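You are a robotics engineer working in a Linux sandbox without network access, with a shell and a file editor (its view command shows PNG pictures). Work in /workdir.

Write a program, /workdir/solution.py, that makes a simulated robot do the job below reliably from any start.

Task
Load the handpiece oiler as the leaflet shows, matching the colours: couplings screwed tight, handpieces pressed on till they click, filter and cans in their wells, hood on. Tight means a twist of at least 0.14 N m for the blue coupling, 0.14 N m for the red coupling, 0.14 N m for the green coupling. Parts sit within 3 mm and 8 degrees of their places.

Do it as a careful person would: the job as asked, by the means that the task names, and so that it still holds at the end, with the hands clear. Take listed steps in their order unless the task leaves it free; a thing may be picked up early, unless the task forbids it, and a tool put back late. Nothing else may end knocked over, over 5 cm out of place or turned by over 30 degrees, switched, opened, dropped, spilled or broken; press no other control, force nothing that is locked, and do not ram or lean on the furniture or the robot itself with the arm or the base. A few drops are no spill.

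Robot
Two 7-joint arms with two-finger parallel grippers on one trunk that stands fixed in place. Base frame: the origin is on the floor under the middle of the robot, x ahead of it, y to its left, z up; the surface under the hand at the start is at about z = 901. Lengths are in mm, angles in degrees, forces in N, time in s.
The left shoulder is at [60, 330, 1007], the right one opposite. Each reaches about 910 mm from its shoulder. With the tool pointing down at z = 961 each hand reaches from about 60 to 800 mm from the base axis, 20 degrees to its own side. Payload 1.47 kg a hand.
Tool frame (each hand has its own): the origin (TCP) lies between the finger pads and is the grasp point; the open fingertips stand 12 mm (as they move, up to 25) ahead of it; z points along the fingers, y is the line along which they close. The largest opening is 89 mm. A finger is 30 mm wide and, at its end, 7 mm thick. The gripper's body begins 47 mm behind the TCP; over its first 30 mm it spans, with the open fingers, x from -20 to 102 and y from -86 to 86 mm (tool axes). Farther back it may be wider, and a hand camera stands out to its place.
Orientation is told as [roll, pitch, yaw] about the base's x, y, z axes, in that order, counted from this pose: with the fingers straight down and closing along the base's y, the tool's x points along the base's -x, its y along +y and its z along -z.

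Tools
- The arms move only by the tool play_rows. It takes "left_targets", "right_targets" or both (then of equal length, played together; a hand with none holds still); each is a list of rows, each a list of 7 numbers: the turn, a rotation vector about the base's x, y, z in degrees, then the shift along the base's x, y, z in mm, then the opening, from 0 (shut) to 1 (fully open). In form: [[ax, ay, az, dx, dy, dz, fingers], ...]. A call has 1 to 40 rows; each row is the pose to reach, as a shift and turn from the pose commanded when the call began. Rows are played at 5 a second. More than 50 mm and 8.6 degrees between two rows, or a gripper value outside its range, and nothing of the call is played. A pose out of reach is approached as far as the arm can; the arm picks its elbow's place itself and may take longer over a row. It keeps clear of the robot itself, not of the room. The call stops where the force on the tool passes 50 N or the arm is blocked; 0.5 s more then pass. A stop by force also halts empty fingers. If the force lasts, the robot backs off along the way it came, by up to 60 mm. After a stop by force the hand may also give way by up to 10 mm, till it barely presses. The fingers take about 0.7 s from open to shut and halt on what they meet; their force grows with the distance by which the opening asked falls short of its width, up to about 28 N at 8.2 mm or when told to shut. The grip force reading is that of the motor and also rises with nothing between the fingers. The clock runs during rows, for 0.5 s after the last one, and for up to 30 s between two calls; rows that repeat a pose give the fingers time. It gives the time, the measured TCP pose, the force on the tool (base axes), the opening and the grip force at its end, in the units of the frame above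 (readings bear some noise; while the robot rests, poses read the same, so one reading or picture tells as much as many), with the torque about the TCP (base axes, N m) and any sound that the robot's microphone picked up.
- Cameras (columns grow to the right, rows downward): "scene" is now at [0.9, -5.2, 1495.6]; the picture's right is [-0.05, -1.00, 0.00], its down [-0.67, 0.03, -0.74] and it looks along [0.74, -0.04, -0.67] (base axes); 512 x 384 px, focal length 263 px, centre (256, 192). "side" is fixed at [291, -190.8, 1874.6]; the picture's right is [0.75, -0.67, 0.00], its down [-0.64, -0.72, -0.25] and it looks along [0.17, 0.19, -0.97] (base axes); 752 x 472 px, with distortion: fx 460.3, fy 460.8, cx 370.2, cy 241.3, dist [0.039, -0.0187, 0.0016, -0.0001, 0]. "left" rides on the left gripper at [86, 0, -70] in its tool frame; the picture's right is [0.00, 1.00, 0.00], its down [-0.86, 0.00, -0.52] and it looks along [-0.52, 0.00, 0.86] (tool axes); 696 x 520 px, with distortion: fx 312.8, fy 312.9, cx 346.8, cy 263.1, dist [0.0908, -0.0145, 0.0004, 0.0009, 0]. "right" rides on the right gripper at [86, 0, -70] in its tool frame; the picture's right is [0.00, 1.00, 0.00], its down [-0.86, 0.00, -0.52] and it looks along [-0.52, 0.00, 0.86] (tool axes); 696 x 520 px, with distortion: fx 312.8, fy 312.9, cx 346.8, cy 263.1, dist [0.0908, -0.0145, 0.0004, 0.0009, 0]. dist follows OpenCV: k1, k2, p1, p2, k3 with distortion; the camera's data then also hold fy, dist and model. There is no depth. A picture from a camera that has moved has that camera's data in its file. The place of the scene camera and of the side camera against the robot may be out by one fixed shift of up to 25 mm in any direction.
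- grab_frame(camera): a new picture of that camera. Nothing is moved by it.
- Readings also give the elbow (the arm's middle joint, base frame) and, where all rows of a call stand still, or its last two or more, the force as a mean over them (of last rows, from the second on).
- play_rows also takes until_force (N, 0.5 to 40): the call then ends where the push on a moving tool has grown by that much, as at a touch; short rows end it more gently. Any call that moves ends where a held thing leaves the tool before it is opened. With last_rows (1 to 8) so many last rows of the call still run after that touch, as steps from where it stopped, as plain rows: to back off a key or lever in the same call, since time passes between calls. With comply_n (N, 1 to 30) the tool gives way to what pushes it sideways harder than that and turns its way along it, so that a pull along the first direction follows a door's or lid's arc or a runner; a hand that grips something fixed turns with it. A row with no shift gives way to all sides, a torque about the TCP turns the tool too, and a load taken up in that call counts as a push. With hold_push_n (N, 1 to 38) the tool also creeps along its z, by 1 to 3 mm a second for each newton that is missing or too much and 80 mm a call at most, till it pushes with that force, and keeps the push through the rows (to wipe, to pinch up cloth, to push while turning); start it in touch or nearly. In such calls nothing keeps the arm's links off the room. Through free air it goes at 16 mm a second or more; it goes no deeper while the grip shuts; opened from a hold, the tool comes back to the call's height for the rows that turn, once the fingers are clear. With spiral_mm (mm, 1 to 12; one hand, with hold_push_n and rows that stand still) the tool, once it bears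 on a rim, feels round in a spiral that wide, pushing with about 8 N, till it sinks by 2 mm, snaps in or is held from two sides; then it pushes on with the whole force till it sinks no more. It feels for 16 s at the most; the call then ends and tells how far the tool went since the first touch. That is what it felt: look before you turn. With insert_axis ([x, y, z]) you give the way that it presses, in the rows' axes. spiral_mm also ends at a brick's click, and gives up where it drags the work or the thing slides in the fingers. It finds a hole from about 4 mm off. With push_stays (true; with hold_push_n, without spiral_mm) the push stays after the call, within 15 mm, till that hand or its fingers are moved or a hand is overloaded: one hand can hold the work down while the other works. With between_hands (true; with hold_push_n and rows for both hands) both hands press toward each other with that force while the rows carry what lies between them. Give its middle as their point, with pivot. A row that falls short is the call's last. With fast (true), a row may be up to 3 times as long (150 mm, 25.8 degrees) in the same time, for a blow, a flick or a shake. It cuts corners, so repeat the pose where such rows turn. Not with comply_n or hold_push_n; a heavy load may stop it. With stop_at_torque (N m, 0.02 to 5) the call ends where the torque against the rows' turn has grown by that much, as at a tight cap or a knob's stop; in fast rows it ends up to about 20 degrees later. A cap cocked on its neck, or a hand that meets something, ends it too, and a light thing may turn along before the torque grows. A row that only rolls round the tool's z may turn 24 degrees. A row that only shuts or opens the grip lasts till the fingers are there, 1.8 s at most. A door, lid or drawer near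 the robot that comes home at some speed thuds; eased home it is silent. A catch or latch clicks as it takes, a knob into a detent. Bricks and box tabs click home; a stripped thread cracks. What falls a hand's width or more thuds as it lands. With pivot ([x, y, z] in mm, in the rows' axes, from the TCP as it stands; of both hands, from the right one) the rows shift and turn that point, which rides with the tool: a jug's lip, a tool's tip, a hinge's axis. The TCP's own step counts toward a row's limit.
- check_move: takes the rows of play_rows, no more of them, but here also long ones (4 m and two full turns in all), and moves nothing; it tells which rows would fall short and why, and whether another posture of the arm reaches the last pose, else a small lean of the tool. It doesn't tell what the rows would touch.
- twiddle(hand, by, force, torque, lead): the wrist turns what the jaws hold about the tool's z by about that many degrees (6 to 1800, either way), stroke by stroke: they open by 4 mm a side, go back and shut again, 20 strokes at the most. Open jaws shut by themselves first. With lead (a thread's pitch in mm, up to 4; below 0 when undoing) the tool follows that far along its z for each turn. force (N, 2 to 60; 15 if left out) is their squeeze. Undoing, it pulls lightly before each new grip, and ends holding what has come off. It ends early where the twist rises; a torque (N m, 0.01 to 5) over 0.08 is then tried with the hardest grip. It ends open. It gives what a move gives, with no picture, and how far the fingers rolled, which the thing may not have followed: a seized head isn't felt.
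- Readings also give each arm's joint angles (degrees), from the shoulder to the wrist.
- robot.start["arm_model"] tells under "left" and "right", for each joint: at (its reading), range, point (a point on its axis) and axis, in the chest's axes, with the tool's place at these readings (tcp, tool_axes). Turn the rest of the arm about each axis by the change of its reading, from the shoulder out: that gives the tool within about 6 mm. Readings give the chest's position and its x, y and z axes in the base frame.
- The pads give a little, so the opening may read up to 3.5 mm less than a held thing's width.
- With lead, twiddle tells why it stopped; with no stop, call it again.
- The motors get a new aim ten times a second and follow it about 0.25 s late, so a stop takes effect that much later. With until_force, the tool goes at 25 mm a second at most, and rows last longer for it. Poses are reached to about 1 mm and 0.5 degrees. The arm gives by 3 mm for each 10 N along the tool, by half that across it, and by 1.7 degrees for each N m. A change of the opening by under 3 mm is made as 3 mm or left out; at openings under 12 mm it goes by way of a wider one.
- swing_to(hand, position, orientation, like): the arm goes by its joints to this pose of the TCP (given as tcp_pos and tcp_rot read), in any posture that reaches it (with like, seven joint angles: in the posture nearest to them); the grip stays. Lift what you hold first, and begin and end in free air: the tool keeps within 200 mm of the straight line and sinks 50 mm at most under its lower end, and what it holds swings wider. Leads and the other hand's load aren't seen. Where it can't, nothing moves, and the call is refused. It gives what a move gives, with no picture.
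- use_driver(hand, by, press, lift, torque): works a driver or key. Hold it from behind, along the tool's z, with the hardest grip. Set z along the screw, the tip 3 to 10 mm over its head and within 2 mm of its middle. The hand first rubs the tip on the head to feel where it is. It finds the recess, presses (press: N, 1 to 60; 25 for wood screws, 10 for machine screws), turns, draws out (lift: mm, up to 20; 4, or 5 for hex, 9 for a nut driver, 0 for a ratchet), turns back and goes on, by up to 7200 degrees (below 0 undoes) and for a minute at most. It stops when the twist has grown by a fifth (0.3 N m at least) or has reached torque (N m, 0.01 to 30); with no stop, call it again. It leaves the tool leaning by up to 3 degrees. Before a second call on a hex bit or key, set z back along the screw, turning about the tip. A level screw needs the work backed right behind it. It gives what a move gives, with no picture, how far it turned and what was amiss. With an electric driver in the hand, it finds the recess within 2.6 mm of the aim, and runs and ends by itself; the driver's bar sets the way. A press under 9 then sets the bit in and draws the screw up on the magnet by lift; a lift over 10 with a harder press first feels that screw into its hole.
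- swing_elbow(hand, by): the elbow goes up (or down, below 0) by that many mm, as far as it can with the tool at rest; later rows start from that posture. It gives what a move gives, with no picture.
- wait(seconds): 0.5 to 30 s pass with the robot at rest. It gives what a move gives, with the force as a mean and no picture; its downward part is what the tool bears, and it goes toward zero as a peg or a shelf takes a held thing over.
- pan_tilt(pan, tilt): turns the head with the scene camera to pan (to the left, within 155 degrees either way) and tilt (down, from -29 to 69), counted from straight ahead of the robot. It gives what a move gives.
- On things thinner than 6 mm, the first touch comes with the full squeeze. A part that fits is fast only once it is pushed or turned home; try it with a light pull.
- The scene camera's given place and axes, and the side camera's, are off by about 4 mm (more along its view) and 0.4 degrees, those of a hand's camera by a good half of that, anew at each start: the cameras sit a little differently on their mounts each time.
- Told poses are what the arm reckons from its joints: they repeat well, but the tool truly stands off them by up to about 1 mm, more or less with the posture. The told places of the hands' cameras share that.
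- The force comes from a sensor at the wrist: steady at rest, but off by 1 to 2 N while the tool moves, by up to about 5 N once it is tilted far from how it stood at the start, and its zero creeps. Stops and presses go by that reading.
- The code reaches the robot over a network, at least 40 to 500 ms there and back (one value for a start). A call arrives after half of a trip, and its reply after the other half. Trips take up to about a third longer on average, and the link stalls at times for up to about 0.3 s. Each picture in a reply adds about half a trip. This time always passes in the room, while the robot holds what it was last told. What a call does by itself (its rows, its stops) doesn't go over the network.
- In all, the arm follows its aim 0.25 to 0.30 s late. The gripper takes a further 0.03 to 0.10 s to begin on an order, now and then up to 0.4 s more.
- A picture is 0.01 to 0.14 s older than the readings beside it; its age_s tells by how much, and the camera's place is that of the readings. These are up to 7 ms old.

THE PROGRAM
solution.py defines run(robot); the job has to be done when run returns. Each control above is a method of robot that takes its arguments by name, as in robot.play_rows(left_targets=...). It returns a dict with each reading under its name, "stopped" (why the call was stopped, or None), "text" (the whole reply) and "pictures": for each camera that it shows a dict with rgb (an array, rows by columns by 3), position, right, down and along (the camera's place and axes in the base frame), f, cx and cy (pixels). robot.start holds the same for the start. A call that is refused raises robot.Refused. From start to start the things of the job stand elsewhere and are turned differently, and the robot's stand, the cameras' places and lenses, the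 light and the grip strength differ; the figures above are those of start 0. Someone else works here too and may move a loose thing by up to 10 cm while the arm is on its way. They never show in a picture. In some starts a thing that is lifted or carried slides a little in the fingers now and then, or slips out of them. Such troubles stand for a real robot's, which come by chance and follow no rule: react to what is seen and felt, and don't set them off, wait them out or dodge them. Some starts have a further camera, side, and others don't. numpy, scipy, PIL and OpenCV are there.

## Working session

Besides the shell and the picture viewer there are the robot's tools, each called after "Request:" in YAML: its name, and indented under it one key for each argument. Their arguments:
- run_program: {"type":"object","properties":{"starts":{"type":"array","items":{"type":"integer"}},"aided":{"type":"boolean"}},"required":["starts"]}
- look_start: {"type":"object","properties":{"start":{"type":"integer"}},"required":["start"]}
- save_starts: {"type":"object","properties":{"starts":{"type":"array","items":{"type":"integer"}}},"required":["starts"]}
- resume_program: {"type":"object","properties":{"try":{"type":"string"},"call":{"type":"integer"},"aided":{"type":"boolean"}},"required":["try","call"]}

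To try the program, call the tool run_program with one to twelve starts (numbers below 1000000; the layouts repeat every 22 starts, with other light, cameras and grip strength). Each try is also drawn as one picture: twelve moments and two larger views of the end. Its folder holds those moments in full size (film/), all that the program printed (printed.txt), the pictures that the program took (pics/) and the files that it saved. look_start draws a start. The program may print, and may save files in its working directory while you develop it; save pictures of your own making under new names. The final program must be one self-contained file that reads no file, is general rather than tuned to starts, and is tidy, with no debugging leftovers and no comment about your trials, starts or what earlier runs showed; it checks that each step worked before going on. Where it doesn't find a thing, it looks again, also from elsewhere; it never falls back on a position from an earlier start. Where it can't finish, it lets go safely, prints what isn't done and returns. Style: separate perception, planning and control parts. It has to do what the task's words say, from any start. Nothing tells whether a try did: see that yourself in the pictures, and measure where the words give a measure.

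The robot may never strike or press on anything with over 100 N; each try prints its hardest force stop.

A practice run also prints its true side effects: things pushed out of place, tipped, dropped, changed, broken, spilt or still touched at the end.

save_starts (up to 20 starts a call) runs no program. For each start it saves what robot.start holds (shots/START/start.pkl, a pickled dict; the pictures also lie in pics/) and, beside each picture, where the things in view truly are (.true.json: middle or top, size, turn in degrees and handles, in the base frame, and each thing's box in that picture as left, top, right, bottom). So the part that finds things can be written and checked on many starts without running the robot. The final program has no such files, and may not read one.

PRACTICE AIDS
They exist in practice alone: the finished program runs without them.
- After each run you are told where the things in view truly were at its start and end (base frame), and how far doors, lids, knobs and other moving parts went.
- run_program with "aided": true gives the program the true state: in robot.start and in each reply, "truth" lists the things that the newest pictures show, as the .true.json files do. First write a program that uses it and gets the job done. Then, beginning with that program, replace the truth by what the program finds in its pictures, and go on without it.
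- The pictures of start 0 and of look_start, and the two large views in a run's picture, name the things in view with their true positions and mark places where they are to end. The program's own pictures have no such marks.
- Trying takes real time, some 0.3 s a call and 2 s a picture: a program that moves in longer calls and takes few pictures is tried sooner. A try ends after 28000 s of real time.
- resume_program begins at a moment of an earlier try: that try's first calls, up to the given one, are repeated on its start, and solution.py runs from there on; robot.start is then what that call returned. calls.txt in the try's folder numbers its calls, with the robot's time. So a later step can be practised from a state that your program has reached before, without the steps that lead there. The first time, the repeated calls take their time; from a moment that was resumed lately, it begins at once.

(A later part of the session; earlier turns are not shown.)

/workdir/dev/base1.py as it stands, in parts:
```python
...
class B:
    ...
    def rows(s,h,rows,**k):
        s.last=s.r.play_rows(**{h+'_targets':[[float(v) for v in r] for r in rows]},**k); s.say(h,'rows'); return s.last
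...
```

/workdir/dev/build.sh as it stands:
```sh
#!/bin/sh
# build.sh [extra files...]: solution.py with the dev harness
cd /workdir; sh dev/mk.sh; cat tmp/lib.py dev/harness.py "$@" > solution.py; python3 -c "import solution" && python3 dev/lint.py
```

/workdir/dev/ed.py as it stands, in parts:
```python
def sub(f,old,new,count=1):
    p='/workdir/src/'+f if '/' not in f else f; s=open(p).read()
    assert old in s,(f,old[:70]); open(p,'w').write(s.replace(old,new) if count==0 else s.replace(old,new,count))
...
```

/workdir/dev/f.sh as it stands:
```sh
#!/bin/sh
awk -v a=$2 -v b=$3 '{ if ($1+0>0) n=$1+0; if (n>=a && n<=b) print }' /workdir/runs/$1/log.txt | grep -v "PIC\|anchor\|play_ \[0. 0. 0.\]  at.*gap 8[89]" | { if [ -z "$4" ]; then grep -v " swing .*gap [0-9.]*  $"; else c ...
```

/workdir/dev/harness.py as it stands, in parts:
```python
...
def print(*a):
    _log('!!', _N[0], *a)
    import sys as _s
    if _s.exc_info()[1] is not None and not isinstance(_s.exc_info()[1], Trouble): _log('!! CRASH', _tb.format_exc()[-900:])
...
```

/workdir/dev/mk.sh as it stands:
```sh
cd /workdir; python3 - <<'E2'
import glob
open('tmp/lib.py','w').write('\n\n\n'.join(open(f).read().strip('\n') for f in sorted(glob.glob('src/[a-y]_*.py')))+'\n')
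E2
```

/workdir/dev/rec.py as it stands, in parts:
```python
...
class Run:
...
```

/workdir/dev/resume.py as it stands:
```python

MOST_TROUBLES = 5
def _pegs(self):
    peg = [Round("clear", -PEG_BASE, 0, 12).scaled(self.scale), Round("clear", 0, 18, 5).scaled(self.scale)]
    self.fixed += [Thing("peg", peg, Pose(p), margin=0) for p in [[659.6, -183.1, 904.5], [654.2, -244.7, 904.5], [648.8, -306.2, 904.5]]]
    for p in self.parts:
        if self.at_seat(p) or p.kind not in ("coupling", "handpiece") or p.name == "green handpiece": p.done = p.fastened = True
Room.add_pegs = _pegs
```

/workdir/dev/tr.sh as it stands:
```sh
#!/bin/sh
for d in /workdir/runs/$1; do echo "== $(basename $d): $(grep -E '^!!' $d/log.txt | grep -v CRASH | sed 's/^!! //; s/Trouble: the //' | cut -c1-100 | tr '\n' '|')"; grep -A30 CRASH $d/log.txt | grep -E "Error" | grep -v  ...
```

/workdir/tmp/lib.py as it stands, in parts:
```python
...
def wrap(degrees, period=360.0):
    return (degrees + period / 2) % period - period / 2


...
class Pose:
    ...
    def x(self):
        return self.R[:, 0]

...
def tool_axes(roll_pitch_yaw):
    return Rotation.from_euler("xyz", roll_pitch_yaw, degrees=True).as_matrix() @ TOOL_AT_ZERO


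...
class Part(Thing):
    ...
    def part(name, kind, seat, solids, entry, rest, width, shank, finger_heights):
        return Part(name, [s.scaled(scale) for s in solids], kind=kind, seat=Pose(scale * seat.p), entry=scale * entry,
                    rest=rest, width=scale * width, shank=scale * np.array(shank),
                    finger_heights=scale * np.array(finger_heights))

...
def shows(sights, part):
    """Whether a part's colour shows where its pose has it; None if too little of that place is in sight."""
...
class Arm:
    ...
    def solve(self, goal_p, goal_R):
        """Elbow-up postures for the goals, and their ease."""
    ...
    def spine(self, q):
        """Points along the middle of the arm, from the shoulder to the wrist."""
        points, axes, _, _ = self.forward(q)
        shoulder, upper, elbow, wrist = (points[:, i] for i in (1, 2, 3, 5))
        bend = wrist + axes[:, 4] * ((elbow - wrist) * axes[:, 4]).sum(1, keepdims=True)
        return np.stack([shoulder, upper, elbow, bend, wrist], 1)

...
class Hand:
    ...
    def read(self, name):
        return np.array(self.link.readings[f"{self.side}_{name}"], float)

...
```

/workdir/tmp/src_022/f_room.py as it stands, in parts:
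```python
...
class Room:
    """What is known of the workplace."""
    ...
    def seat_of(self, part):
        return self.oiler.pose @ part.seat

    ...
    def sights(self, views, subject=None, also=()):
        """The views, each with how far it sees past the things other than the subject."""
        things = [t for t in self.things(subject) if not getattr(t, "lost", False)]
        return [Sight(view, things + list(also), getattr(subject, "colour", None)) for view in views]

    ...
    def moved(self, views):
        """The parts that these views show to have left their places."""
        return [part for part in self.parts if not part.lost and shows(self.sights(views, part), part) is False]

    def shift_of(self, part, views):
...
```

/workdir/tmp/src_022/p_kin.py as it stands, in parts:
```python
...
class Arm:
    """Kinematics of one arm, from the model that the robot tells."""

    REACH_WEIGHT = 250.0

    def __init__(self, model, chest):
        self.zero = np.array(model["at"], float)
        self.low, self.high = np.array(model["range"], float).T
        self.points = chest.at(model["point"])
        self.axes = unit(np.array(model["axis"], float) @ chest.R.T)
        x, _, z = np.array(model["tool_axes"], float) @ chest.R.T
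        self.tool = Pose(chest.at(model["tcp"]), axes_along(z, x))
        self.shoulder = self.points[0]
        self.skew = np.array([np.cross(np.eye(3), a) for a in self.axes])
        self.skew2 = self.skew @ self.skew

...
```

```bash
cd /workdir; python3 - <<'E'
import sys,re; sys.path[:0]=['/workdir/dev']
from rec import *
r=Run('020_start113'); rows=[]
for d in sorted(glob.glob('runs/01[6-9]*')+glob.glob('runs/02*')):
    f=d+'/log.txt'
    if not os.path.exists(f): continue
    for l in open(f):
        m=re.match(r'(\d+) \d+ (.) swing .*at \[([^]]*)\] \[([^]]*)\] q \[([^]]*)\]',l)
        if m:
            q=np.array(m.group(5).split(),float); p=np.array(m.group(3).split(','),float); a=np.array(m.group(4).split(','),float)
            rows.append((os.path.basename(d)+':'+m.group(1),{'l':'left','r':'right'}[m.group(2)],p,a,q))
for side in ('left','right'):
    R=[x for x in rows if x[1]==side]; arm=r.arms[side]
    Q,e=arm.solve(np.array([x[2] for x in R]),np.array([tool_axes(x[3]) for x in R])); A=np.array([x[4] for x in R])
    dev=np.abs(wrap(Q-A))[:,:6].max(1)
    for lo,hi in((-120,-80),(-80,-72),(-72,-68),(-68,-65),(-65,-62),(-62,-58),(-58,-50),(-50,0),(0,90)):
        k=(Q[:,1]>=lo)&(Q[:,1]<hi)&(e>-1); print(side,lo,hi,k.sum(),'dev>25:',(dev[k]>25).sum(),'dev>90:',(dev[k]>90).sum())
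    el=arm.spine(A)[:,1:3,0].min(1); print('elbow x',np.sort(el)[:20].round())
    for k in np.argsort(A[:,1])[:5]: print(R[k][0],A[k],el[k].round())
E
```

```text
left -120 -80 1 dev>25: 0 dev>90: 0
left -80 -72 6 dev>25: 5 dev>90: 5
left -72 -68 3 dev>25: 3 dev>90: 2
left -68 -65 12 dev>25: 2 dev>90: 2
left -65 -62 22 dev>25: 0 dev>90: 0
left -62 -58 163 dev>25: 0 dev>90: 0
left -58 -50 44 dev>25: 0 dev>90: 0
left -50 0 4656 dev>25: 11 dev>90: 5
left 0 90 4656 dev>25: 1 dev>90: 1
elbow x [-219. -203. -203. -203. -203. -203. -201. -201. -201. -201. -201. -201. -201. -200. -200. -198. -198. -197. -197. -197.]
016_start22:1003 [ 41. -81.   0. 163.   4.  53.  -5.] -158.0
016_start14:312 [  7. -74.   1. 161.  20.  70. 140.] -219.0
017_start47:429 [ 39. -67.   0. 167.  14.  21. -16.] -149.0
021_start311:486 [ 39. -67.   0. 167.  14.  22. -16.] -149.0
021_start214:911 [  34.  -66.    0.  163.  -19.   60. -139.] -162.0
right -120 -80 1 dev>25: 1 dev>90: 1
right -80 -72 1 dev>25: 1 dev>90: 1
right -72 -68 0 dev>25: 0 dev>90: 0
right -68 -65 2 dev>25: 0 dev>90: 0
right -65 -62 15 dev>25: 0 dev>90: 0
right -62 -58 163 dev>25: 1 dev>90: 1
right -58 -50 46 dev>25: 0 dev>90: 0
right -50 0 4275 dev>25: 6 dev>90: 4
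right 0 90 5788 dev>25: 6 dev>90: 0
elbow x [-208. -206. -205. -205. -203. -203. -203. -202. -202. -201. -201. -201. -200. -200. -199. -199. -198. -198. -198. -198.]
020_start217:37 [ -2. -66.   1. 165.   2.  50.  -3.] -208.0
020_start113:1155 [  2. -65.   0. 149.  -2.  51.   2.] -205.0
021_start308:472 [  1. -65.   0. 149.  -1.  51.   2.] -206.0
022_start327:37 [ -2. -65.   1. 165.   2.  50.  -3.] -205.0
022_start320:696 [ -2. -64.   0. 149.   2.  50.  -2.] -203.0
```

```bash
cd /workdir; python3 - <<'E'
import sys; sys.path[:0]=['dev']
from ed import *
sub('p_kin.py','''    REACH_WEIGHT = 250.0
''','''    REACH_WEIGHT = 250.0
    FARTHEST_BACK = -69.0  # of the upper arm: beyond that the robot chooses another posture than the one asked for
''')
sub('p_kin.py','''        self.points = chest.at''','''        self.low[1] = max(self.low[1], self.FARTHEST_BACK)
        self.points = chest.at''')
sub('f_room.py','''        """The parts that these views show to have left their places."""
        return [part for part in self.parts if not part.lost and shows(self.sights(views, part), part) is False]
''','''        """The parts that these views show to have left their places; what is screwed or clicked on can't."""
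        free = [p for p in self.parts if not p.lost and not (p.done and p.kind in ("coupling", "handpiece"))]
        return [part for part in free if shows(self.sights(views, part), part) is False]
''')
s=open('dev/resume.py').read()
open('dev/resume.py','w').write(s+'''
_ri = Room.__init__
def _rinit(self, *a):
    _ri(self, *a)
    for p in self.parts[:4]: p.pose, p.lost, p.done, p.fastened = self.seat_of(p), False, True, True
Room.__init__ = _rinit
''')
E
sh dev/build.sh dev/resume.py
```

```text
lint done
```

Request:
resume_program:
  try: "022_start320"
  call: 458
  aided: true

```text
start 320: the program ran to its end; ended at 1315 s after 193 calls; force stops 0; side effects: none; picture: runs/024_start320/film.png
truly, at the start (base frame, mm): oil can middle [640.0, 116.0, 956.0], turned -95.0 degrees; cleaner can middle [484.0, 337.0, 913.0], turned -175.0 degrees; mist filter middle [683.0, 254.0, 927.0], turned 2.0 degrees; splash hood middle [739.0, 163.0, 972.0], turned -95.0 degrees; blue coupling middle [503.0, -247.0, 913.0], turned 110.0 degrees; blue-ringed handpiece middle [662.0, -186.0, 950.0], turned -120.0 degrees; red coupling middle [510.0, -82.0, 912.0], turned -17.0 degrees; red-ringed handpiece middle [657.0, -246.0, 950.0], turned -95.0 degrees; green coupling middle [610.0, -293.0, 913.0], turned 100.0 degrees; green-ringed handpiece middle [651.0, -307.0, 950.0], turned -70.0 degrees; folded scrub top middle [618.0, -519.0, 921.0]; folded scrub top middle [612.0, -513.0, 902.0]
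truly, at the end (base frame, mm): oil can middle [639.0, 116.0, 956.0], turned -95.0 degrees; cleaner can middle [484.0, 337.0, 913.0], turned -175.0 degrees; mist filter middle [683.0, 254.0, 927.0], turned 2.0 degrees; splash hood middle [739.0, 163.0, 972.0], turned -95.0 degrees; blue coupling middle [608.0, 19.0, 960.0], turned 83.0 degrees; blue-ringed handpiece middle [611.0, 19.0, 1005.0], turned -95.0 degrees; red coupling middle [603.0, -36.0, 960.0], turned 67.0 degrees; red-ringed handpiece middle [606.0, -36.0, 1005.0], turned -96.0 degrees; green coupling middle [598.0, -91.0, 960.0], turned 85.0 degrees; green-ringed handpiece middle [651.0, -307.0, 950.0], turned -70.0 degrees; folded scrub top middle [618.0, -519.0, 921.0]; folded scrub top middle [612.0, -513.0, 902.0]
```

```bash
cd /workdir; sh dev/tr.sh '024_*'; sh dev/f.sh 024_start320 34 135 | grep -v "find_part\|find_seated"
```

```text
== 024_start320: 193 The oiler is loaded.|193 calls 193 sim 1315 s real 355 s cpu 52 done 10|
 find red handpiece foot [661. -150. 909.7] tilt 90.0 az 176 yaw 86.0 | TRUE(45) err [-1.1 2.1 -1.6] tilt 95 yaw -10
 next_move PUSH [-104.7 7.3 0. ] r lean 14 cam 86 open 0
46 1077 r play_ [0. 0. 0.] at [551.0 -163.0 1017.8] F [-0.5 0.3 0.0] gap 0.0 
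48 1086 r play_ [7.8 -0.5 -59.5] uf4 at [676.8 -159.5 930.3] F [-0.5 0.3 0.2] gap 0.0 
49 1092 r play_ [-114.7 8. 0. ] uf4 at [561.4 -151.4 930.0] F [-0.7 0.4 -0.1] gap 0.0 
50 1093 r play_ [10. -0.7 0. ] at [571.8 -151.6 930.2] F [-0.6 0.1 0.0] gap 0.0 
51 1095 r play_ [-7.8 0.5 59.5] at [563.5 -151.2 989.8] F [-0.5 -0.3 -0.4] gap 0.0 
 find red handpiece foot [551.4 -139.9 913.5] tilt 90.0 az 168 yaw 78.0 | TRUE(64) err [-1.4 0.6 2.5] tilt 95 yaw -19
 next_move red handpiece: r lean 10 cam 168 open 35 -> r lean 80 cam 85 open 35 seat True merit 1.3
65 1116 r play_ [0. 0. 0.] at [404.1 -145.8 1044.9] F [-0.7 0.2 -0.2] gap 35.7 
 shift_of [-1.7 0.3 0. ] foot [549.7 -139.6 913.5] tilt 90.0 az 168 yaw 78.0 | TRUE(68) err [-3.2 0.9 2.5] tilt 95 yaw -19
69 1128 r play_ [6.1 -2.2 -93.4] uf4 at [512.7 -131.1 932.9] F [-0.6 0.2 -0.2] gap 35.7 
70 1130 r play_ [0. 0. 0.] at [512.9 -131.1 932.8] F [-0.5 0.1 0.0] gap 18.8 
71 1132 r play_ [0. 0. 45.] at [512.3 -131.6 978.4] F [-0.6 0.1 -1.0] gap 18.8 
75 1139 r play_ [0. 0. -16.5] uf4 at [601.5 -55.2 1026.7] F [-0.7 -0.3 -0.7] gap 18.0 
 find_held red handpiece sure 0.87 slid [-5.1 0.1 5.3] 0.1 foot [604.6 -31.9 982.9] tilt 0.3 az 74 yaw -4.8 seatoff [1.2 3.6 24.3] | TRUE(84) err [0.5 0.1 -0.6] tilt 4 yaw -33
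85 1153 r play_ [-1.6 -3.7 5.8] uf8 at [599.7 -58.8 1032.5] F [-0.6 0.0 -1.0] gap 18.0 
86 1159 r play_ [0. 0. -31.5] uf4 at [600.4 -58.9 1003.2] F [-0.4 -0.1 0.1] gap 18.0 STOP
87 1160 r play_ [0. 0. 0.] at [600.4 -58.9 1003.2] F [-0.8 0.1 -0.3] gap 34.8 
90 1167 r play_ [-5.1 -60. 71.8] at [594.2 -119.2 1075.5] F [-0.8 0.0 -0.5] gap 34.8 
 find red handpiece foot [603.5 -35.7 959.9] tilt 0.1 az -162 yaw -32.8 seatoff [0.5 -0.2 1.2] | TRUE(115) err [-0.1 0.7 0.4] tilt 0 yaw -34
116 1202 r play_ [0. 0. 0.] at [677.6 -104.9 1057.3] F [-0.9 0.2 -0.2] gap 31.6 
121 1213 r play_ [6.3 3.7 -86.4] uf4 at [598.9 -37.7 1013.1] F [-0.4 0.6 -0.7] gap 31.6 
122 1214 r play_ [0. 0. 0.] at [599.0 -37.7 1013.1] F [-0.7 0.3 -0.1] gap 18.8 
123 1216 r play_ [1.3 -1.5 0. ] at [600.3 -38.6 1012.9] F [-0.9 0.0 0.0] gap 18.8 
124 1218 r play_ [0. 0. 0.] at [600.3 -38.6 1012.9] F [-0.5 0.4 -0.2] gap 30.7 
125 1219 r play_ [-4.5 -6.2 86.4] at [596.2 -45.6 1099.9] F [-0.8 0.4 -0.4] gap 30.7 
```

```bash
cd /workdir; sh dev/mk.sh; python3 dev/lint.py; cp tmp/lib.py solution.py; cp tmp/lib.py tmp/final_025.py; python3 -c "import solution"; wc -l solution.py; sed -n 1,32p solution.py; grep -n -i -E "truth|open\(|pickle|debug|trial|earlier run|start [0-9]|TODO|imwrite|print\(" solution.py; awk 'length>120' solution.py; cat dev/score.py
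```

```text
lint done
2442 solution.py
"""Loads the handpiece oiler: couplings, handpieces, filter, cans and hood, in the leaflet's order.

Lengths are in mm, angles in degrees, and poses are in the robot's base frame unless named otherwise.
"""
import itertools
from contextlib import contextmanager, suppress
from dataclasses import dataclass, replace
from functools import cached_property, lru_cache, partial

import cv2
import numpy as np
from scipy import ndimage
from scipy.optimize import least_squares
from scipy.sparse.csgraph import dijkstra
from scipy.spatial.transform import Rotation
from scipy.stats import theilslopes

# ======================================================================================
# Geometry
# ======================================================================================

X, Y, UP = np.eye(3)


def unit(v):
    v = np.asarray(v, float)
    return v / np.maximum(np.linalg.norm(v, axis=-1, keepdims=True), 1e-12)


def norm(v):
    return float(np.linalg.norm(v))

2432:                print(f"Trouble: {trouble}.")
2442:    print(f"Not loaded: {undone}." if undone else "The oiler is loaded.")
import sys,numpy as np
# per line: start, oiler turn, then x y z of oil, cleaner, filter, hood(+turn), blue c, blue h(+turn), red c, red h(+turn), green c, green h(+turn)
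for l in sys.stdin:
    a=list(map(float,l.split())); s,t=a[:2]; a=a[2:]; P=[];T=[]
    for k in(0,0,0,1,0,1,0,1,0,1): P.append(a[:3]); T+=a[3:3+k]; a=a[3+k:]
    P=np.array(P); c,n=np.cos(np.radians(t+90)),np.sin(np.radians(t+90)); L=P@np.array([[c,-n,0],[n,c,0],[0,0,1]])
    M=np.array([[52,64,96],[52,-64,96],[52,0,66],[-38,0,112.5],[-38,58,62.7],[-34.5,58,109.4],[-38,0,62.7],[-34.5,0,109.4],[-38,-58,62.7],[-34.5,-58,109.4]])
    A=np.column_stack([M.ravel(),np.tile(np.eye(3),(10,1))]); x=np.linalg.lstsq(A,L.ravel(),rcond=None)[0]; r=np.linalg.norm((L.ravel()-A@x).reshape(10,3),axis=1)
    print(int(s),'scale %.2f'%x[0],'worst off %.1f mm'%r.max(),'turns',[int((T[0]-t+90)%180-90)]+[int(u-t) for u in T[1:]])
```

Request:
run_program:
  starts: [400,401,402,403,404,405,406,407,408,409,410,411]

```text
start 400: the program ran to its end; ended at 1914 s after 934 calls; force stops 0; side effects: none; picture: runs/025_start400/film.png
truly, at the start (base frame, mm): oil can middle [601.0, 78.0, 961.0], turned 50.0 degrees; cleaner can middle [657.0, 155.0, 961.0], turned -2.0 degrees; mist filter middle [580.0, 184.0, 932.0], turned 25.0 degrees; splash hood middle [748.0, 122.0, 978.0], turned -92.0 degrees; blue coupling middle [556.0, -335.0, 918.0], turned -110.0 degrees; blue-ringed handpiece middle [689.0, -230.0, 956.0], turned -117.0 degrees; red coupling middle [574.0, -238.0, 918.0], turned -108.0 degrees; red-ringed handpiece middle [686.0, -290.0, 956.0], turned -92.0 degrees; green coupling middle [474.0, -180.0, 910.0], turned -18.0 degrees; green-ringed handpiece middle [684.0, -351.0, 956.0], turned -67.0 degrees; rumpled scrub top middle [666.0, 398.0, 941.0], its own corners (two of the hem, then the upper outer ends) [[671.0, 304.0, 901.0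], [648.0, 409.0, 899.0], [792.0, 312.0, 909.0], [604.0, 331.0, 899.0]], the middle of its top edge [703.0, 507.0, 902.0], 12% lying open; handpiece oiler middle [660.0, -84.0, 935.0], turned -92.0 degrees
truly, at the end (base frame, mm): oil can middle [713.0, -25.0, 998.0], turned 96.0 degrees; cleaner can middle [708.0, -148.0, 998.0], turned -36.0 degrees; mist filter middle [710.0, -86.0, 970.0], turned 8.0 degrees; splash hood middle [623.0, -82.0, 1014.0], turned -92.0 degrees; blue coupling middle [625.0, -26.0, 966.0], turned -17.0 degrees; blue-ringed handpiece middle [629.0, -26.0, 1011.0], turned -89.0 degrees; red coupling middle [623.0, -83.0, 966.0], turned -50.0 degrees; red-ringed handpiece middle [626.0, -83.0, 1011.0], turned -91.0 degrees; green coupling middle [621.0, -139.0, 966.0], turned -88.0 degrees; green-ringed handpiece middle [624.0, -139.0, 1011.0], turned -90.0 degrees
Trouble: the green coupling isn't where it was.
Trouble: the oil can slipped out of the fingers.
Trouble: the splash hood doesn't come free.
Trouble: the splash hood slipped out of the fingers.
The oiler is loaded.

start 401: the program ran to its end; ended at 2114 s after 1022 calls; force stops 0; side effects: none; picture: runs/025_start401/film.png
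truly, at the start (base frame, mm): oil can middle [594.0, 173.0, 977.0], turned -92.0 degrees; cleaner can middle [372.0, 146.0, 931.0], turned -86.0 degrees; mist filter middle [544.0, 303.0, 946.0], turned -89.0 degrees; splash hood middle [675.0, 230.0, 994.0], turned 82.0 degrees; blue coupling middle [438.0, -195.0, 923.0], turned -24.0 degrees; blue-ringed handpiece middle [635.0, -123.0, 970.0], turned -117.0 degrees; red coupling middle [506.0, -178.0, 930.0], turned 143.0 degrees; red-ringed handpiece middle [633.0, -183.0, 970.0], turned -92.0 degrees; green coupling middle [485.0, 37.0, 930.0], turned -160.0 degrees; green-ringed handpiece middle [631.0, -242.0, 970.0], turned -67.0 degrees; handpiece oiler middle [603.0, 20.0, 949.0], turned -92.0 degrees; handpiece board middle [597.0, 20.0, 923.0], turned -92.0 degrees
truly, at the end (base frame, mm): oil can middle [658.0, 85.0, 1016.0], turned -173.0 degrees; cleaner can middle [655.0, -47.0, 1016.0], turned -99.0 degrees; mist filter middle [657.0, 19.0, 985.0], turned -115.0 degrees; splash hood middle [563.0, 22.0, 1033.0], turned 88.0 degrees; blue coupling middle [565.0, 82.0, 982.0], turned 151.0 degrees; blue-ringed handpiece middle [569.0, 81.0, 1030.0], turned -91.0 degrees; red coupling middle [563.0, 21.0, 982.0], turned 83.0 degrees; red-ringed handpiece middle [567.0, 21.0, 1030.0], turned -92.0 degrees; green coupling middle [562.0, -39.0, 982.0], turned 155.0 degrees; green-ringed handpiece middle [565.0, -39.0, 1030.0], turned -91.0 degrees; rumpled scrub top middle [603.0, 502.0, 953.0], its own corners (two of the hem, then the upper outer ends) [[609.0, 408.0, 913.0], [584.0, 513.0, 911.0], [730.0, 418.0, 921.0], [541.0, 435.0, 910.0]], the middle of its top edge [638.0, 612.0, 914.0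], 12% lying open; folded scrub top middle [610.0, -460.0, 937.0]; folded scrub top middle [604.0, -454.0, 918.0]
Trouble: the red handpiece doesn't go into its place.
Trouble: the cleaner can slipped out of the fingers.
The oiler is loaded.

start 402: the program ran to its end; ended at 1854 s after 808 calls; force stops 0; side effects: none; picture: runs/025_start402/film.png
truly, at the start (base frame, mm): oil can middle [589.0, 173.0, 975.0], turned 101.0 degrees; cleaner can middle [472.0, 53.0, 975.0], turned -160.0 degrees; mist filter middle [625.0, 276.0, 944.0], turned -109.0 degrees; splash hood middle [707.0, 206.0, 992.0], turned -97.0 degrees; blue coupling middle [462.0, -276.0, 929.0], turned -73.0 degrees; blue-ringed handpiece middle [618.0, -149.0, 969.0], turned -122.0 degrees; red coupling middle [649.0, -287.0, 929.0], turned -23.0 degrees; red-ringed handpiece middle [612.0, -211.0, 969.0], turned -97.0 degrees; green coupling middle [526.0, 169.0, 929.0], turned -138.0 degrees; green-ringed handpiece middle [604.0, -272.0, 969.0], turned -72.0 degrees; handpiece oiler middle [599.0, 2.0, 948.0], turned -97.0 degrees; handpiece board middle [594.0, 3.0, 922.0], turned -97.0 degrees
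truly, at the end (base frame, mm): oil can middle [660.0, 61.0, 1014.0], turned 95.0 degrees; cleaner can middle [645.0, -69.0, 1014.0], turned 179.0 degrees; mist filter middle [653.0, -4.0, 984.0], turned -126.0 degrees; splash hood middle [561.0, 6.0, 1031.0], turned -97.0 degrees; blue coupling middle [567.0, 65.0, 980.0], turned -160.0 degrees; blue-ringed handpiece middle [571.0, 65.0, 1028.0], turned -93.0 degrees; red coupling middle [560.0, 6.0, 980.0], turned 126.0 degrees; red-ringed handpiece middle [564.0, 6.0, 1028.0], turned -97.0 degrees; green coupling middle [554.0, -53.0, 980.0], turned 99.0 degrees; green-ringed handpiece middle [557.0, -53.0, 1028.0], turned -95.0 degrees; folded scrub top middle [565.0, -477.0, 937.0]; folded scrub top middle [560.0, -471.0, 918.0]; rumpled scrub top middle [641.0, 482.0, 952.0], its own corners (two of the hem, then the upper outer ends) [[639.0, 388.0, 912.0], [624.0, 495.0, 910.0], [760.0, 388.0, 920.0], [574.0, 420.0, 909.0]], the middle of its top edge [686.0, 588.0, 913.0], 12% lying open
The oiler is loaded.

start 403: the program ran to its end; ended at 1586 s after 802 calls; force stops 0; side effects: none; picture: runs/025_start403/film.png
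truly, at the start (base frame, mm): oil can middle [649.0, 108.0, 964.0], turned 14.0 degrees; cleaner can middle [487.0, 209.0, 956.0], turned 141.0 degrees; mist filter middle [468.0, -125.0, 914.0], turned -93.0 degrees; splash hood middle [730.0, 140.0, 980.0], turned -92.0 degrees; blue coupling middle [513.0, -344.0, 920.0], turned 156.0 degrees; blue-ringed handpiece middle [673.0, -213.0, 958.0], turned -117.0 degrees; red coupling middle [479.0, -59.0, 912.0], turned 65.0 degrees; red-ringed handpiece middle [671.0, -274.0, 958.0], turned -92.0 degrees; green coupling middle [525.0, -3.0, 920.0], turned 27.0 degrees; green-ringed handpiece middle [669.0, -334.0, 958.0], turned -67.0 degrees; handpiece oiler middle [643.0, -67.0, 938.0], turned -92.0 degrees; handpiece board middle [637.0, -67.0, 913.0], turned -92.0 degrees
truly, at the end (base frame, mm): oil can middle [696.0, -6.0, 1002.0], turned 12.0 degrees; cleaner can middle [692.0, -133.0, 1002.0], turned 110.0 degrees; mist filter middle [694.0, -69.0, 972.0], turned -133.0 degrees; splash hood middle [605.0, -67.0, 1018.0], turned -92.0 degrees; blue coupling middle [607.0, -9.0, 969.0], turned -42.0 degrees; blue-ringed handpiece middle [610.0, -9.0, 1015.0], turned -87.0 degrees; red coupling middle [605.0, -66.0, 969.0], turned 104.0 degrees; red-ringed handpiece middle [609.0, -66.0, 1015.0], turned -88.0 degrees; green coupling middle [603.0, -124.0, 969.0], turned 52.0 degrees; green-ringed handpiece middle [607.0, -123.0, 1015.0], turned -88.0 degrees; rumpled scrub top middle [645.0, 414.0, 943.0], its own corners (two of the hem, then the upper outer ends) [[650.0, 320.0, 903.0], [626.0, 426.0, 901.0], [771.0, 330.0, 911.0], [583.0, 347.0, 900.0]], the middle of its top edge [680.0, 524.0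, 904.0], 12% lying open; folded scrub top middle [648.0, -548.0, 927.0]; folded scrub top middle [642.0, -542.0, 908.0]
Trouble: the red coupling isn't where it was.
The oiler is loaded.

start 404: the program ran to its end; ended at 1873 s after 981 calls; force stops 0; side effects: none; picture: runs/025_start404/film.png
truly, at the start (base frame, mm): oil can middle [650.0, 244.0, 956.0], turned 31.0 degrees; cleaner can middle [637.0, 360.0, 956.0], turned 101.0 degrees; mist filter middle [475.0, 282.0, 907.0], turned 85.0 degrees; splash hood middle [742.0, 261.0, 972.0], turned -95.0 degrees; blue coupling middle [499.0, 84.0, 913.0], turned 47.0 degrees; blue-ringed handpiece middle [660.0, -99.0, 950.0], turned -120.0 degrees; red coupling middle [488.0, -207.0, 913.0], turned -26.0 degrees; red-ringed handpiece middle [655.0, -162.0, 950.0], turned -95.0 degrees; green coupling middle [551.0, -194.0, 913.0], turned 25.0 degrees; green-ringed handpiece middle [649.0, -224.0, 950.0], turned -70.0 degrees; folded scrub top middle [614.0, -427.0, 921.0]; folded scrub top middle [608.0, -421.0, 902.0]; rumpled scrub top middle [668.0, 534.0, 936.0], its own corners (two of the hem, then the upper outer ends) [[668.0, 439.0, 896.0], [650.0, 546.0, 894.0], [789.0, 442.0, 905.0], [602.0, 470.0, 894.0]], the middle of its top edge [710.0, 641.0, 898.0], 12% lying open
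truly, at the end (base frame, mm): oil can middle [693.0, 109.0, 993.0], turned 29.0 degrees; cleaner can middle [681.0, -14.0, 993.0], turned 66.0 degrees; mist filter middle [687.0, 48.0, 964.0], turned -12.0 degrees; splash hood middle [601.0, 56.0, 1009.0], turned -95.0 degrees; blue coupling middle [606.0, 111.0, 961.0], turned -147.0 degrees; blue-ringed handpiece middle [609.0, 111.0, 1006.0], turned -96.0 degrees; red coupling middle [601.0, 56.0, 961.0], turned -152.0 degrees; red-ringed handpiece middle [604.0, 56.0, 1006.0], turned -96.0 degrees; green coupling middle [596.0, 0.0, 961.0], turned -70.0 degrees; green-ringed handpiece middle [599.0, 0.0, 1006.0], turned -93.0 degrees; folded scrub top middle [614.0, -427.0, 921.0]; folded scrub top middle [608.0, -421.0, 902.0]
Trouble: the green coupling slipped out of the fingers.
Trouble: the mist filter slipped out of the fingers.
Trouble: the mist filter isn't where it was.
The oiler is loaded.

start 405: the program ran to its end; ended at 1781 s after 847 calls; force stops 0; side effects: none; picture: runs/025_start405/film.png
truly, at the start (base frame, mm): oil can middle [621.0, 48.0, 973.0], turned -79.0 degrees; cleaner can middle [681.0, 109.0, 973.0], turned 42.0 degrees; mist filter middle [605.0, 158.0, 942.0], turned 16.0 degrees; splash hood middle [771.0, 61.0, 990.0], turned -104.0 degrees; blue coupling middle [468.0, -255.0, 926.0], turned -158.0 degrees; blue-ringed handpiece middle [644.0, -257.0, 966.0], turned -129.0 degrees; red coupling middle [514.0, 5.0, 918.0], turned 11.0 degrees; red-ringed handpiece middle [630.0, -313.0, 966.0], turned -104.0 degrees; green coupling middle [425.0, -341.0, 918.0], turned -44.0 degrees; green-ringed handpiece middle [615.0, -368.0, 966.0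], turned -79.0 degrees; handpiece oiler middle [644.0, -114.0, 945.0], turned -104.0 degrees
truly, at the end (base frame, mm): oil can middle [714.0, -63.0, 1013.0], turned -78.0 degrees; cleaner can middle [680.0, -192.0, 1013.0], turned 28.0 degrees; mist filter middle [697.0, -128.0, 981.0], turned 47.0 degrees; splash hood middle [606.0, -104.0, 1030.0], turned -104.0 degrees; blue coupling middle [620.0, -46.0, 978.0], turned 172.0 degrees; blue-ringed handpiece middle [624.0, -46.0, 1027.0], turned -100.0 degrees; red coupling middle [605.0, -104.0, 978.0], turned 126.0 degrees; red-ringed handpiece middle [609.0, -105.0, 1027.0], turned -105.0 degrees; green coupling middle [591.0, -163.0, 978.0], turned -70.0 degrees; green-ringed handpiece middle [594.0, -164.0, 1027.0], turned -104.0 degrees; folded scrub top middle [546.0, -584.0, 933.0]; folded scrub top middle [542.0, -577.0, 914.0]
Trouble: the green coupling slipped out of the fingers.
The oiler is loaded.

start 406: the program ran to its end; ended at 1629 s after 859 calls; force stops 0; side effects: none; picture: runs/025_start406/film.png
truly, at the start (base frame, mm): oil can middle [585.0, 210.0, 963.0], turned 4.0 degrees; cleaner can middle [437.0, 204.0, 956.0], turned -4.0 degrees; mist filter middle [400.0, 310.0, 913.0], turned -79.0 degrees; splash hood middle [661.0, 293.0, 980.0], turned -81.0 degrees; blue coupling middle [762.0, -133.0, 919.0], turned 95.0 degrees; blue-ringed handpiece middle [670.0, -57.0, 957.0], turned -106.0 degrees; red coupling middle [628.0, -163.0, 919.0], turned -143.0 degrees; red-ringed handpiece middle [680.0, -116.0, 957.0], turned -81.0 degrees; green coupling middle [438.0, 109.0, 911.0], turned -151.0 degrees; green-ringed handpiece middle [688.0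, -174.0, 957.0], turned -56.0 degrees; handpiece oiler middle [614.0, 78.0, 937.0], turned -81.0 degrees; folded scrub top middle [709.0, -393.0, 926.0]; folded scrub top middle [702.0, -388.0, 907.0]; handpiece board middle [609.0, 77.0, 912.0], turned -81.0 degrees
truly, at the end (base frame, mm): oil can middle [656.0, 148.0, 1001.0], turned -6.0 degrees; cleaner can middle [675.0, 22.0, 1001.0], turned -10.0 degrees; mist filter middle [665.0, 85.0, 971.0], turned -10.0 degrees; splash hood middle [577.0, 71.0, 1017.0], turned -81.0 degrees; blue coupling middle [568.0, 128.0, 968.0], turned 106.0 degrees; blue-ringed handpiece middle [571.0, 129.0, 1014.0], turned -79.0 degrees; red coupling middle [577.0, 71.0, 968.0], turned 95.0 degrees; red-ringed handpiece middle [580.0, 72.0, 1014.0], turned -81.0 degrees; green coupling middle [586.0, 15.0, 968.0], turned 136.0 degrees; green-ringed handpiece middle [589.0, 15.0, 1014.0], turned -79.0 degrees; rumpled scrub top middle [527.0, 552.0, 942.0], its own corners (two of the hem, then the upper outer ends) [[549.0, 460.0, 902.0], [506.0, 559.0, 900.0], [666.0, 492.0, 910.0], [478.0, 474.0, 899.0]], the middle of its top edge [541.0, 666.0, 903.0], 12% lying open
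The oiler is loaded.

start 407: the program ran to its end; ended at 1754 s after 829 calls; force stops 0; side effects: none; picture: runs/025_start407/film.png
truly, at the start (base frame, mm): oil can middle [578.0, 75.0, 963.0], turned -85.0 degrees; cleaner can middle [437.0, 86.0, 955.0], turned -152.0 degrees; mist filter middle [489.0, 194.0, 931.0], turned -90.0 degrees; splash hood middle [682.0, 138.0, 980.0], turned -82.0 degrees; blue coupling middle [842.0, -325.0, 907.0], turned 179.0 degrees; blue-ringed handpiece middle [683.0, -214.0, 956.0], turned -107.0 degrees; red coupling middle [485.0, -227.0, 907.0], turned 62.0 degrees; red-ringed handpiece middle [692.0, -273.0, 956.0], turned -82.0 degrees; green coupling middle [489.0, 3.0, 915.0], turned 16.0 degrees; green-ringed handpiece middle [700.0, -332.0, 956.0], turned -57.0 degrees
truly, at the end (base frame, mm): oil can middle [674.0, -4.0, 1003.0], turned -127.0 degrees; cleaner can middle [692.0, -138.0, 1003.0], turned -178.0 degrees; mist filter middle [682.0, -71.0, 971.0], turned -97.0 degrees; splash hood middle [588.0, -84.0, 1021.0], turned -82.0 degrees; blue coupling middle [580.0, -23.0, 968.0], turned -132.0 degrees; blue-ringed handpiece middle [583.0, -22.0, 1017.0], turned -81.0 degrees; red coupling middle [588.0, -84.0, 968.0], turned 55.0 degrees; red-ringed handpiece middle [592.0, -83.0, 1017.0], turned -81.0 degrees; green coupling middle [596.0, -145.0, 968.0], turned 117.0 degrees; green-ringed handpiece middle [600.0, -144.0, 1017.0], turned -82.0 degrees; rumpled scrub top middle [548.0, 397.0, 937.0], its own corners (two of the hem, then the upper outer ends) [[569.0, 305.0, 897.0], [528.0, 405.0, 895.0], [687.0, 335.0, 905.0], [499.0, 321.0, 895.0]], the middle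 of its top edge [565.0, 511.0, 898.0], 12% lying open
The oiler is loaded.

start 408: the program ran to its end; ended at 1493 s after 790 calls; force stops 0; side effects: none; picture: runs/025_start408/film.png
truly, at the start (base frame, mm): oil can middle [640.0, 116.0, 956.0], turned -95.0 degrees; cleaner can middle [484.0, 337.0, 913.0], turned -175.0 degrees; mist filter middle [683.0, 254.0, 927.0], turned 2.0 degrees; splash hood middle [739.0, 163.0, 972.0], turned -95.0 degrees; blue coupling middle [503.0, -247.0, 913.0], turned 110.0 degrees; blue-ringed handpiece middle [662.0, -186.0, 950.0], turned -120.0 degrees; red coupling middle [510.0, -82.0, 912.0], turned -17.0 degrees; red-ringed handpiece middle [657.0, -246.0, 950.0], turned -95.0 degrees; green coupling middle [610.0, -293.0, 913.0], turned 100.0 degrees; green-ringed handpiece middle [651.0, -307.0, 950.0], turned -70.0 degrees; folded scrub top middle [618.0, -519.0, 921.0]; handpiece oiler middle [639.0, -39.0, 930.0], turned -95.0 degrees; folded scrub top middle [612.0, -513.0, 902.0]; handpiece board middle [634.0, -39.0, 906.0], turned -95.0 degrees
truly, at the end (base frame, mm): oil can middle [694.0, 17.0, 992.0], turned -100.0 degrees; cleaner can middle [683.0, -105.0, 992.0], turned 108.0 degrees; mist filter middle [689.0, -44.0, 964.0], turned 43.0 degrees; splash hood middle [603.0, -36.0, 1008.0], turned -95.0 degrees; blue coupling middle [607.0, 19.0, 960.0], turned 83.0 degrees; blue-ringed handpiece middle [611.0, 19.0, 1005.0], turned -95.0 degrees; red coupling middle [603.0, -36.0, 960.0], turned 67.0 degrees; red-ringed handpiece middle [606.0, -36.0, 1005.0], turned -96.0 degrees; green coupling middle [598.0, -92.0, 960.0], turned 63.0 degrees; green-ringed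 handpiece middle [601.0, -92.0, 1005.0], turned -93.0 degrees; folded scrub top middle [618.0, -519.0, 921.0]; folded scrub top middle [612.0, -513.0, 902.0]
The oiler is loaded.

start 409: the program ran to its end; ended at 1416 s after 765 calls; force stops 0; side effects: none; picture: runs/025_start409/film.png
truly, at the start (base frame, mm): oil can middle [662.0, 41.0, 975.0], turned -100.0 degrees; cleaner can middle [577.0, 193.0, 975.0], turned -28.0 degrees; mist filter middle [508.0, 137.0, 925.0], turned 80.0 degrees; splash hood middle [768.0, 76.0, 991.0], turned -100.0 degrees; blue coupling middle [505.0, -232.0, 930.0], turned -125.0 degrees; blue-ringed handpiece middle [661.0, -255.0, 969.0], turned -125.0 degrees; red coupling middle [473.0, -358.0, 930.0], turned -28.0 degrees; red-ringed handpiece middle [651.0, -313.0, 969.0], turned -100.0 degrees; green coupling middle [526.0, -369.0, 930.0], turned 164.0 degrees; green-ringed handpiece middle [640.0, -370.0, 969.0], turned -75.0 degrees; rumpled scrub top middle [721.0, 367.0, 953.0], its own corners (two of the hem, then the upper outer ends) [[712.0, 273.0, 913.0], [704.0, 381.0, 911.0], [834.0, 265.0, 921.0], [650.0, 309.0, 911.0]], the middle of its top edge [772.0, 470.0, 914.0], 12% lying open
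truly, at the end (base frame, mm): oil can middle [711.0, -56.0, 1013.0], turned -126.0 degrees; cleaner can middle [688.0, -180.0, 1013.0], turned -53.0 degrees; mist filter middle [699.0, -118.0, 983.0], turned -2.0 degrees; splash hood middle [613.0, -103.0, 1029.0], turned -100.0 degrees; blue coupling middle [622.0, -47.0, 980.0], turned -35.0 degrees; blue-ringed handpiece middle [625.0, -47.0, 1026.0], turned -100.0 degrees; red coupling middle [612.0, -103.0, 980.0], turned -44.0 degrees; red-ringed handpiece middle [615.0, -104.0, 1026.0], turned -100.0 degrees; green coupling middle [602.0, -159.0, 980.0], turned 39.0 degrees; green-ringed handpiece middle [605.0, -160.0, 1026.0], turned -100.0 degrees; folded scrub top middle [585.0, -586.0, 938.0]; folded scrub top middle [580.0, -579.0, 919.0]
The oiler is loaded.

start 410: the program ran to its end; ended at 1825 s after 892 calls; force stops 0; side effects: none; picture: runs/025_start410/film.png
truly, at the start (base frame, mm): oil can middle [648.0, 108.0, 970.0], turned -103.0 degrees; cleaner can middle [576.0, 155.0, 970.0], turned -148.0 degrees; mist filter middle [465.0, -123.0, 919.0], turned 82.0 degrees; splash hood middle [776.0, 106.0, 987.0], turned -98.0 degrees; blue coupling middle [710.0, -348.0, 925.0], turned 122.0 degrees; blue-ringed handpiece middle [678.0, -246.0, 964.0], turned -123.0 degrees; red coupling middle [550.0, -325.0, 925.0], turned -3.0 degrees; red-ringed handpiece middle [669.0, -307.0, 964.0], turned -98.0 degrees; green coupling middle [472.0, -282.0, 915.0], turned 133.0 degrees; green-ringed handpiece middle [660.0, -368.0, 964.0], turned -73.0 degrees; rumpled scrub top middle [717.0, 384.0, 948.0], its own corners (two of the hem, then the upper outer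 ends) [[712.0, 290.0, 908.0], [700.0, 398.0, 906.0], [834.0, 287.0, 916.0], [648.0, 325.0, 905.0]], the middle of its top edge [765.0, 489.0, 909.0], 12% lying open
truly, at the end (base frame, mm): oil can middle [724.0, -38.0, 1008.0], turned -111.0 degrees; cleaner can middle [705.0, -165.0, 1008.0], turned 174.0 degrees; mist filter middle [714.0, -102.0, 978.0], turned 4.0 degrees; splash hood middle [624.0, -89.0, 1025.0], turned 82.0 degrees; blue coupling middle [633.0, -31.0, 975.0], turned -63.0 degrees; blue-ringed handpiece middle [636.0, -32.0, 1022.0], turned -97.0 degrees; red coupling middle [625.0, -89.0, 975.0], turned -145.0 degrees; red-ringed handpiece middle [628.0, -90.0, 1022.0], turned -98.0 degrees; green coupling middle [617.0, -147.0, 975.0], turned 22.0 degrees; green-ringed handpiece middle [620.0, -147.0, 1022.0], turned -98.0 degrees; folded scrub top middle [616.0, -572.0, 932.0]; folded scrub top middle [610.0, -566.0, 913.0]
Trouble: the left arm fell short of its goal (None).
The oiler is loaded.

start 411: the program ran to its end; ended at 1911 s after 1076 calls; force stops 0; side effects: none; picture: runs/025_start411/film.png
truly, at the start (base frame, mm): oil can middle [538.0, 298.0, 964.0], turned 92.0 degrees; cleaner can middle [375.0, 509.0, 921.0], turned 15.0 degrees; mist filter middle [392.0, 298.0, 914.0], turned 97.0 degrees; splash hood middle [650.0, 378.0, 980.0], turned -84.0 degrees; blue coupling middle [487.0, -114.0, 912.0], turned -90.0 degrees; blue-ringed handpiece middle [641.0, 29.0, 958.0], turned -109.0 degrees; red coupling middle [434.0, 85.0, 910.0], turned -119.0 degrees; red-ringed handpiece middle [648.0, -29.0, 958.0], turned -84.0 degrees; green coupling middle [454.0, -30.0, 912.0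], turned -83.0 degrees; green-ringed handpiece middle [654.0, -88.0, 958.0], turned -59.0 degrees; handpiece oiler middle [591.0, 166.0, 938.0], turned -84.0 degrees; handpiece board middle [585.0, 165.0, 914.0], turned -84.0 degrees
truly, at the end (base frame, mm): oil can middle [635.0, 233.0, 1001.0], turned 84.0 degrees; cleaner can middle [649.0, 110.0, 1001.0], turned -166.0 degrees; mist filter middle [641.0, 171.0, 972.0], turned -180.0 degrees; splash hood middle [554.0, 161.0, 1017.0], turned -84.0 degrees; blue coupling middle [548.0, 218.0, 969.0], turned -53.0 degrees; blue-ringed handpiece middle [551.0, 218.0, 1014.0], turned -84.0 degrees; red coupling middle [554.0, 161.0, 969.0], turned 166.0 degrees; red-ringed handpiece middle [557.0, 162.0, 1014.0], turned -79.0 degrees; green coupling middle [560.0, 105.0, 969.0], turned -75.0 degrees; green-ringed handpiece middle [564.0, 106.0, 1014.0], turned -80.0 degrees; rumpled scrub top middle [525.0, 644.0, 942.0], its own corners (two of the hem, then the upper outer ends) [[546.0, 551.0, 903.0], [506.0, 652.0, 901.0], [664.0, 579.0, 911.0], [476.0, 568.0, 901.0]], the middle of its top edge [547.0, 757.0, 904.0], 12% lying open
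Trouble: the blue coupling slipped out of the fingers.
Trouble: the cleaner can isn't where it was.
Trouble: the green handpiece slipped out of the fingers.
Trouble: the mist filter slipped out of the fingers.
The oiler is loaded.
```

```bash
cd /workdir; cmp solution.py tmp/final_025.py && echo same; python3 dev/score.py <<'E'
400 -92 713 -25 998 708 -148 998 710 -86 970 623 -82 1014 -92 625 -26 966 629 -26 1011 -89 623 -83 966 626 -83 1011 -91 621 -139 966 624 -139 1011 -90
401 -92 658 85 1016 655 -47 1016 657 19 985 563 22 1033 88 565 82 982 569 81 1030 -91 563 21 982 567 21 1030 -92 562 -39 982 565 -39 1030 -91
402 -97 660 61 1014 645 -69 1014 653 -4 984 561 6 1031 -97 567 65 980 571 65 1028 -93 560 6 980 564 6 1028 -97 554 -53 980 557 -53 1028 -95
403 -92 696 -6 1002 692 -133 1002 694 -69 972 605 -67 1018 -92 607 -9 969 610 -9 1015 -87 605 -66 969 609 -66 1015 -88 603 -124 969 607 -123 1015 -88
404 -95 693 109 993 681 -14 993 687 48 964 601 56 1009 -95 606 111 961 609 111 1006 -96 601 56 961 604 56 1006 -96 596 0 961 599 0 1006 -93
405 -104 714 -63 1013 680 -192 1013 697 -128 981 606 -104 1030 -104 620 -46 978 624 -46 1027 -100 605 -104 978 609 -105 1027 -105 591 -163 978 594 -164 1027 -104
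406 -81 656 148 1001 675 22 1001 665 85 971 577 71 1017 -81 568 128 968 571 129 1014 -79 577 71 968 580 72 1014 -81 586 15 968 589 15 1014 -79
407 -82 674 -4 1003 692 -138 1003 682 -71 971 588 -84 1021 -82 580 -23 968 583 -22 1017 -81 588 -84 968 592 -83 1017 -81 596 -145 968 600 -144 1017 -82
408 -95 694 17 992 683 -105 992 689 -44 964 603 -36 1008 -95 607 19 960 611 19 1005 -95 603 -36 960 606 -36 1005 -96 598 -92 960 601 -92 1005 -93
409 -100 711 -56 1013 688 -180 1013 699 -118 983 613 -103 1029 -100 622 -47 980 625 -47 1026 -100 612 -103 980 615 -104 1026 -100 602 -159 980 605 -160 1026 -100
410 -98 724 -38 1008 705 -165 1008 714 -102 978 624 -89 1025 82 633 -31 975 636 -32 1022 -97 625 -89 975 628 -90 1022 -98 617 -147 975 620 -147 1022 -98
411 -84 635 233 1001 649 110 1001 641 171 972 554 161 1017 -84 548 218 969 551 218 1014 -84 554 161 969 557 162 1014 -79 560 105 969 564 106 1014 -80
E
```

```text
same
400 scale 0.97 worst off 1.4 mm turns [0, 3, 1, 2]
401 scale 1.04 worst off 1.2 mm turns [0, 1, 0, 1]
402 scale 1.03 worst off 1.2 mm turns [0, 4, 0, 2]
403 scale 0.99 worst off 0.8 mm turns [0, 5, 4, 4]
404 scale 0.96 worst off 1.0 mm turns [0, -1, -1, 2]
405 scale 1.05 worst off 1.2 mm turns [0, 4, -1, 0]
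406 scale 0.99 worst off 0.8 mm turns [0, 2, 0, 2]
407 scale 1.06 worst off 1.1 mm turns [0, 1, 1, 0]
408 scale 0.96 worst off 0.8 mm turns [0, 0, -1, 2]
409 scale 0.99 worst off 1.0 mm turns [0, 0, 0, 0]
410 scale 1.01 worst off 0.9 mm turns [0, 1, 0, 0]
411 scale 0.97 worst off 1.7 mm turns [0, 0, 5, 4]
```

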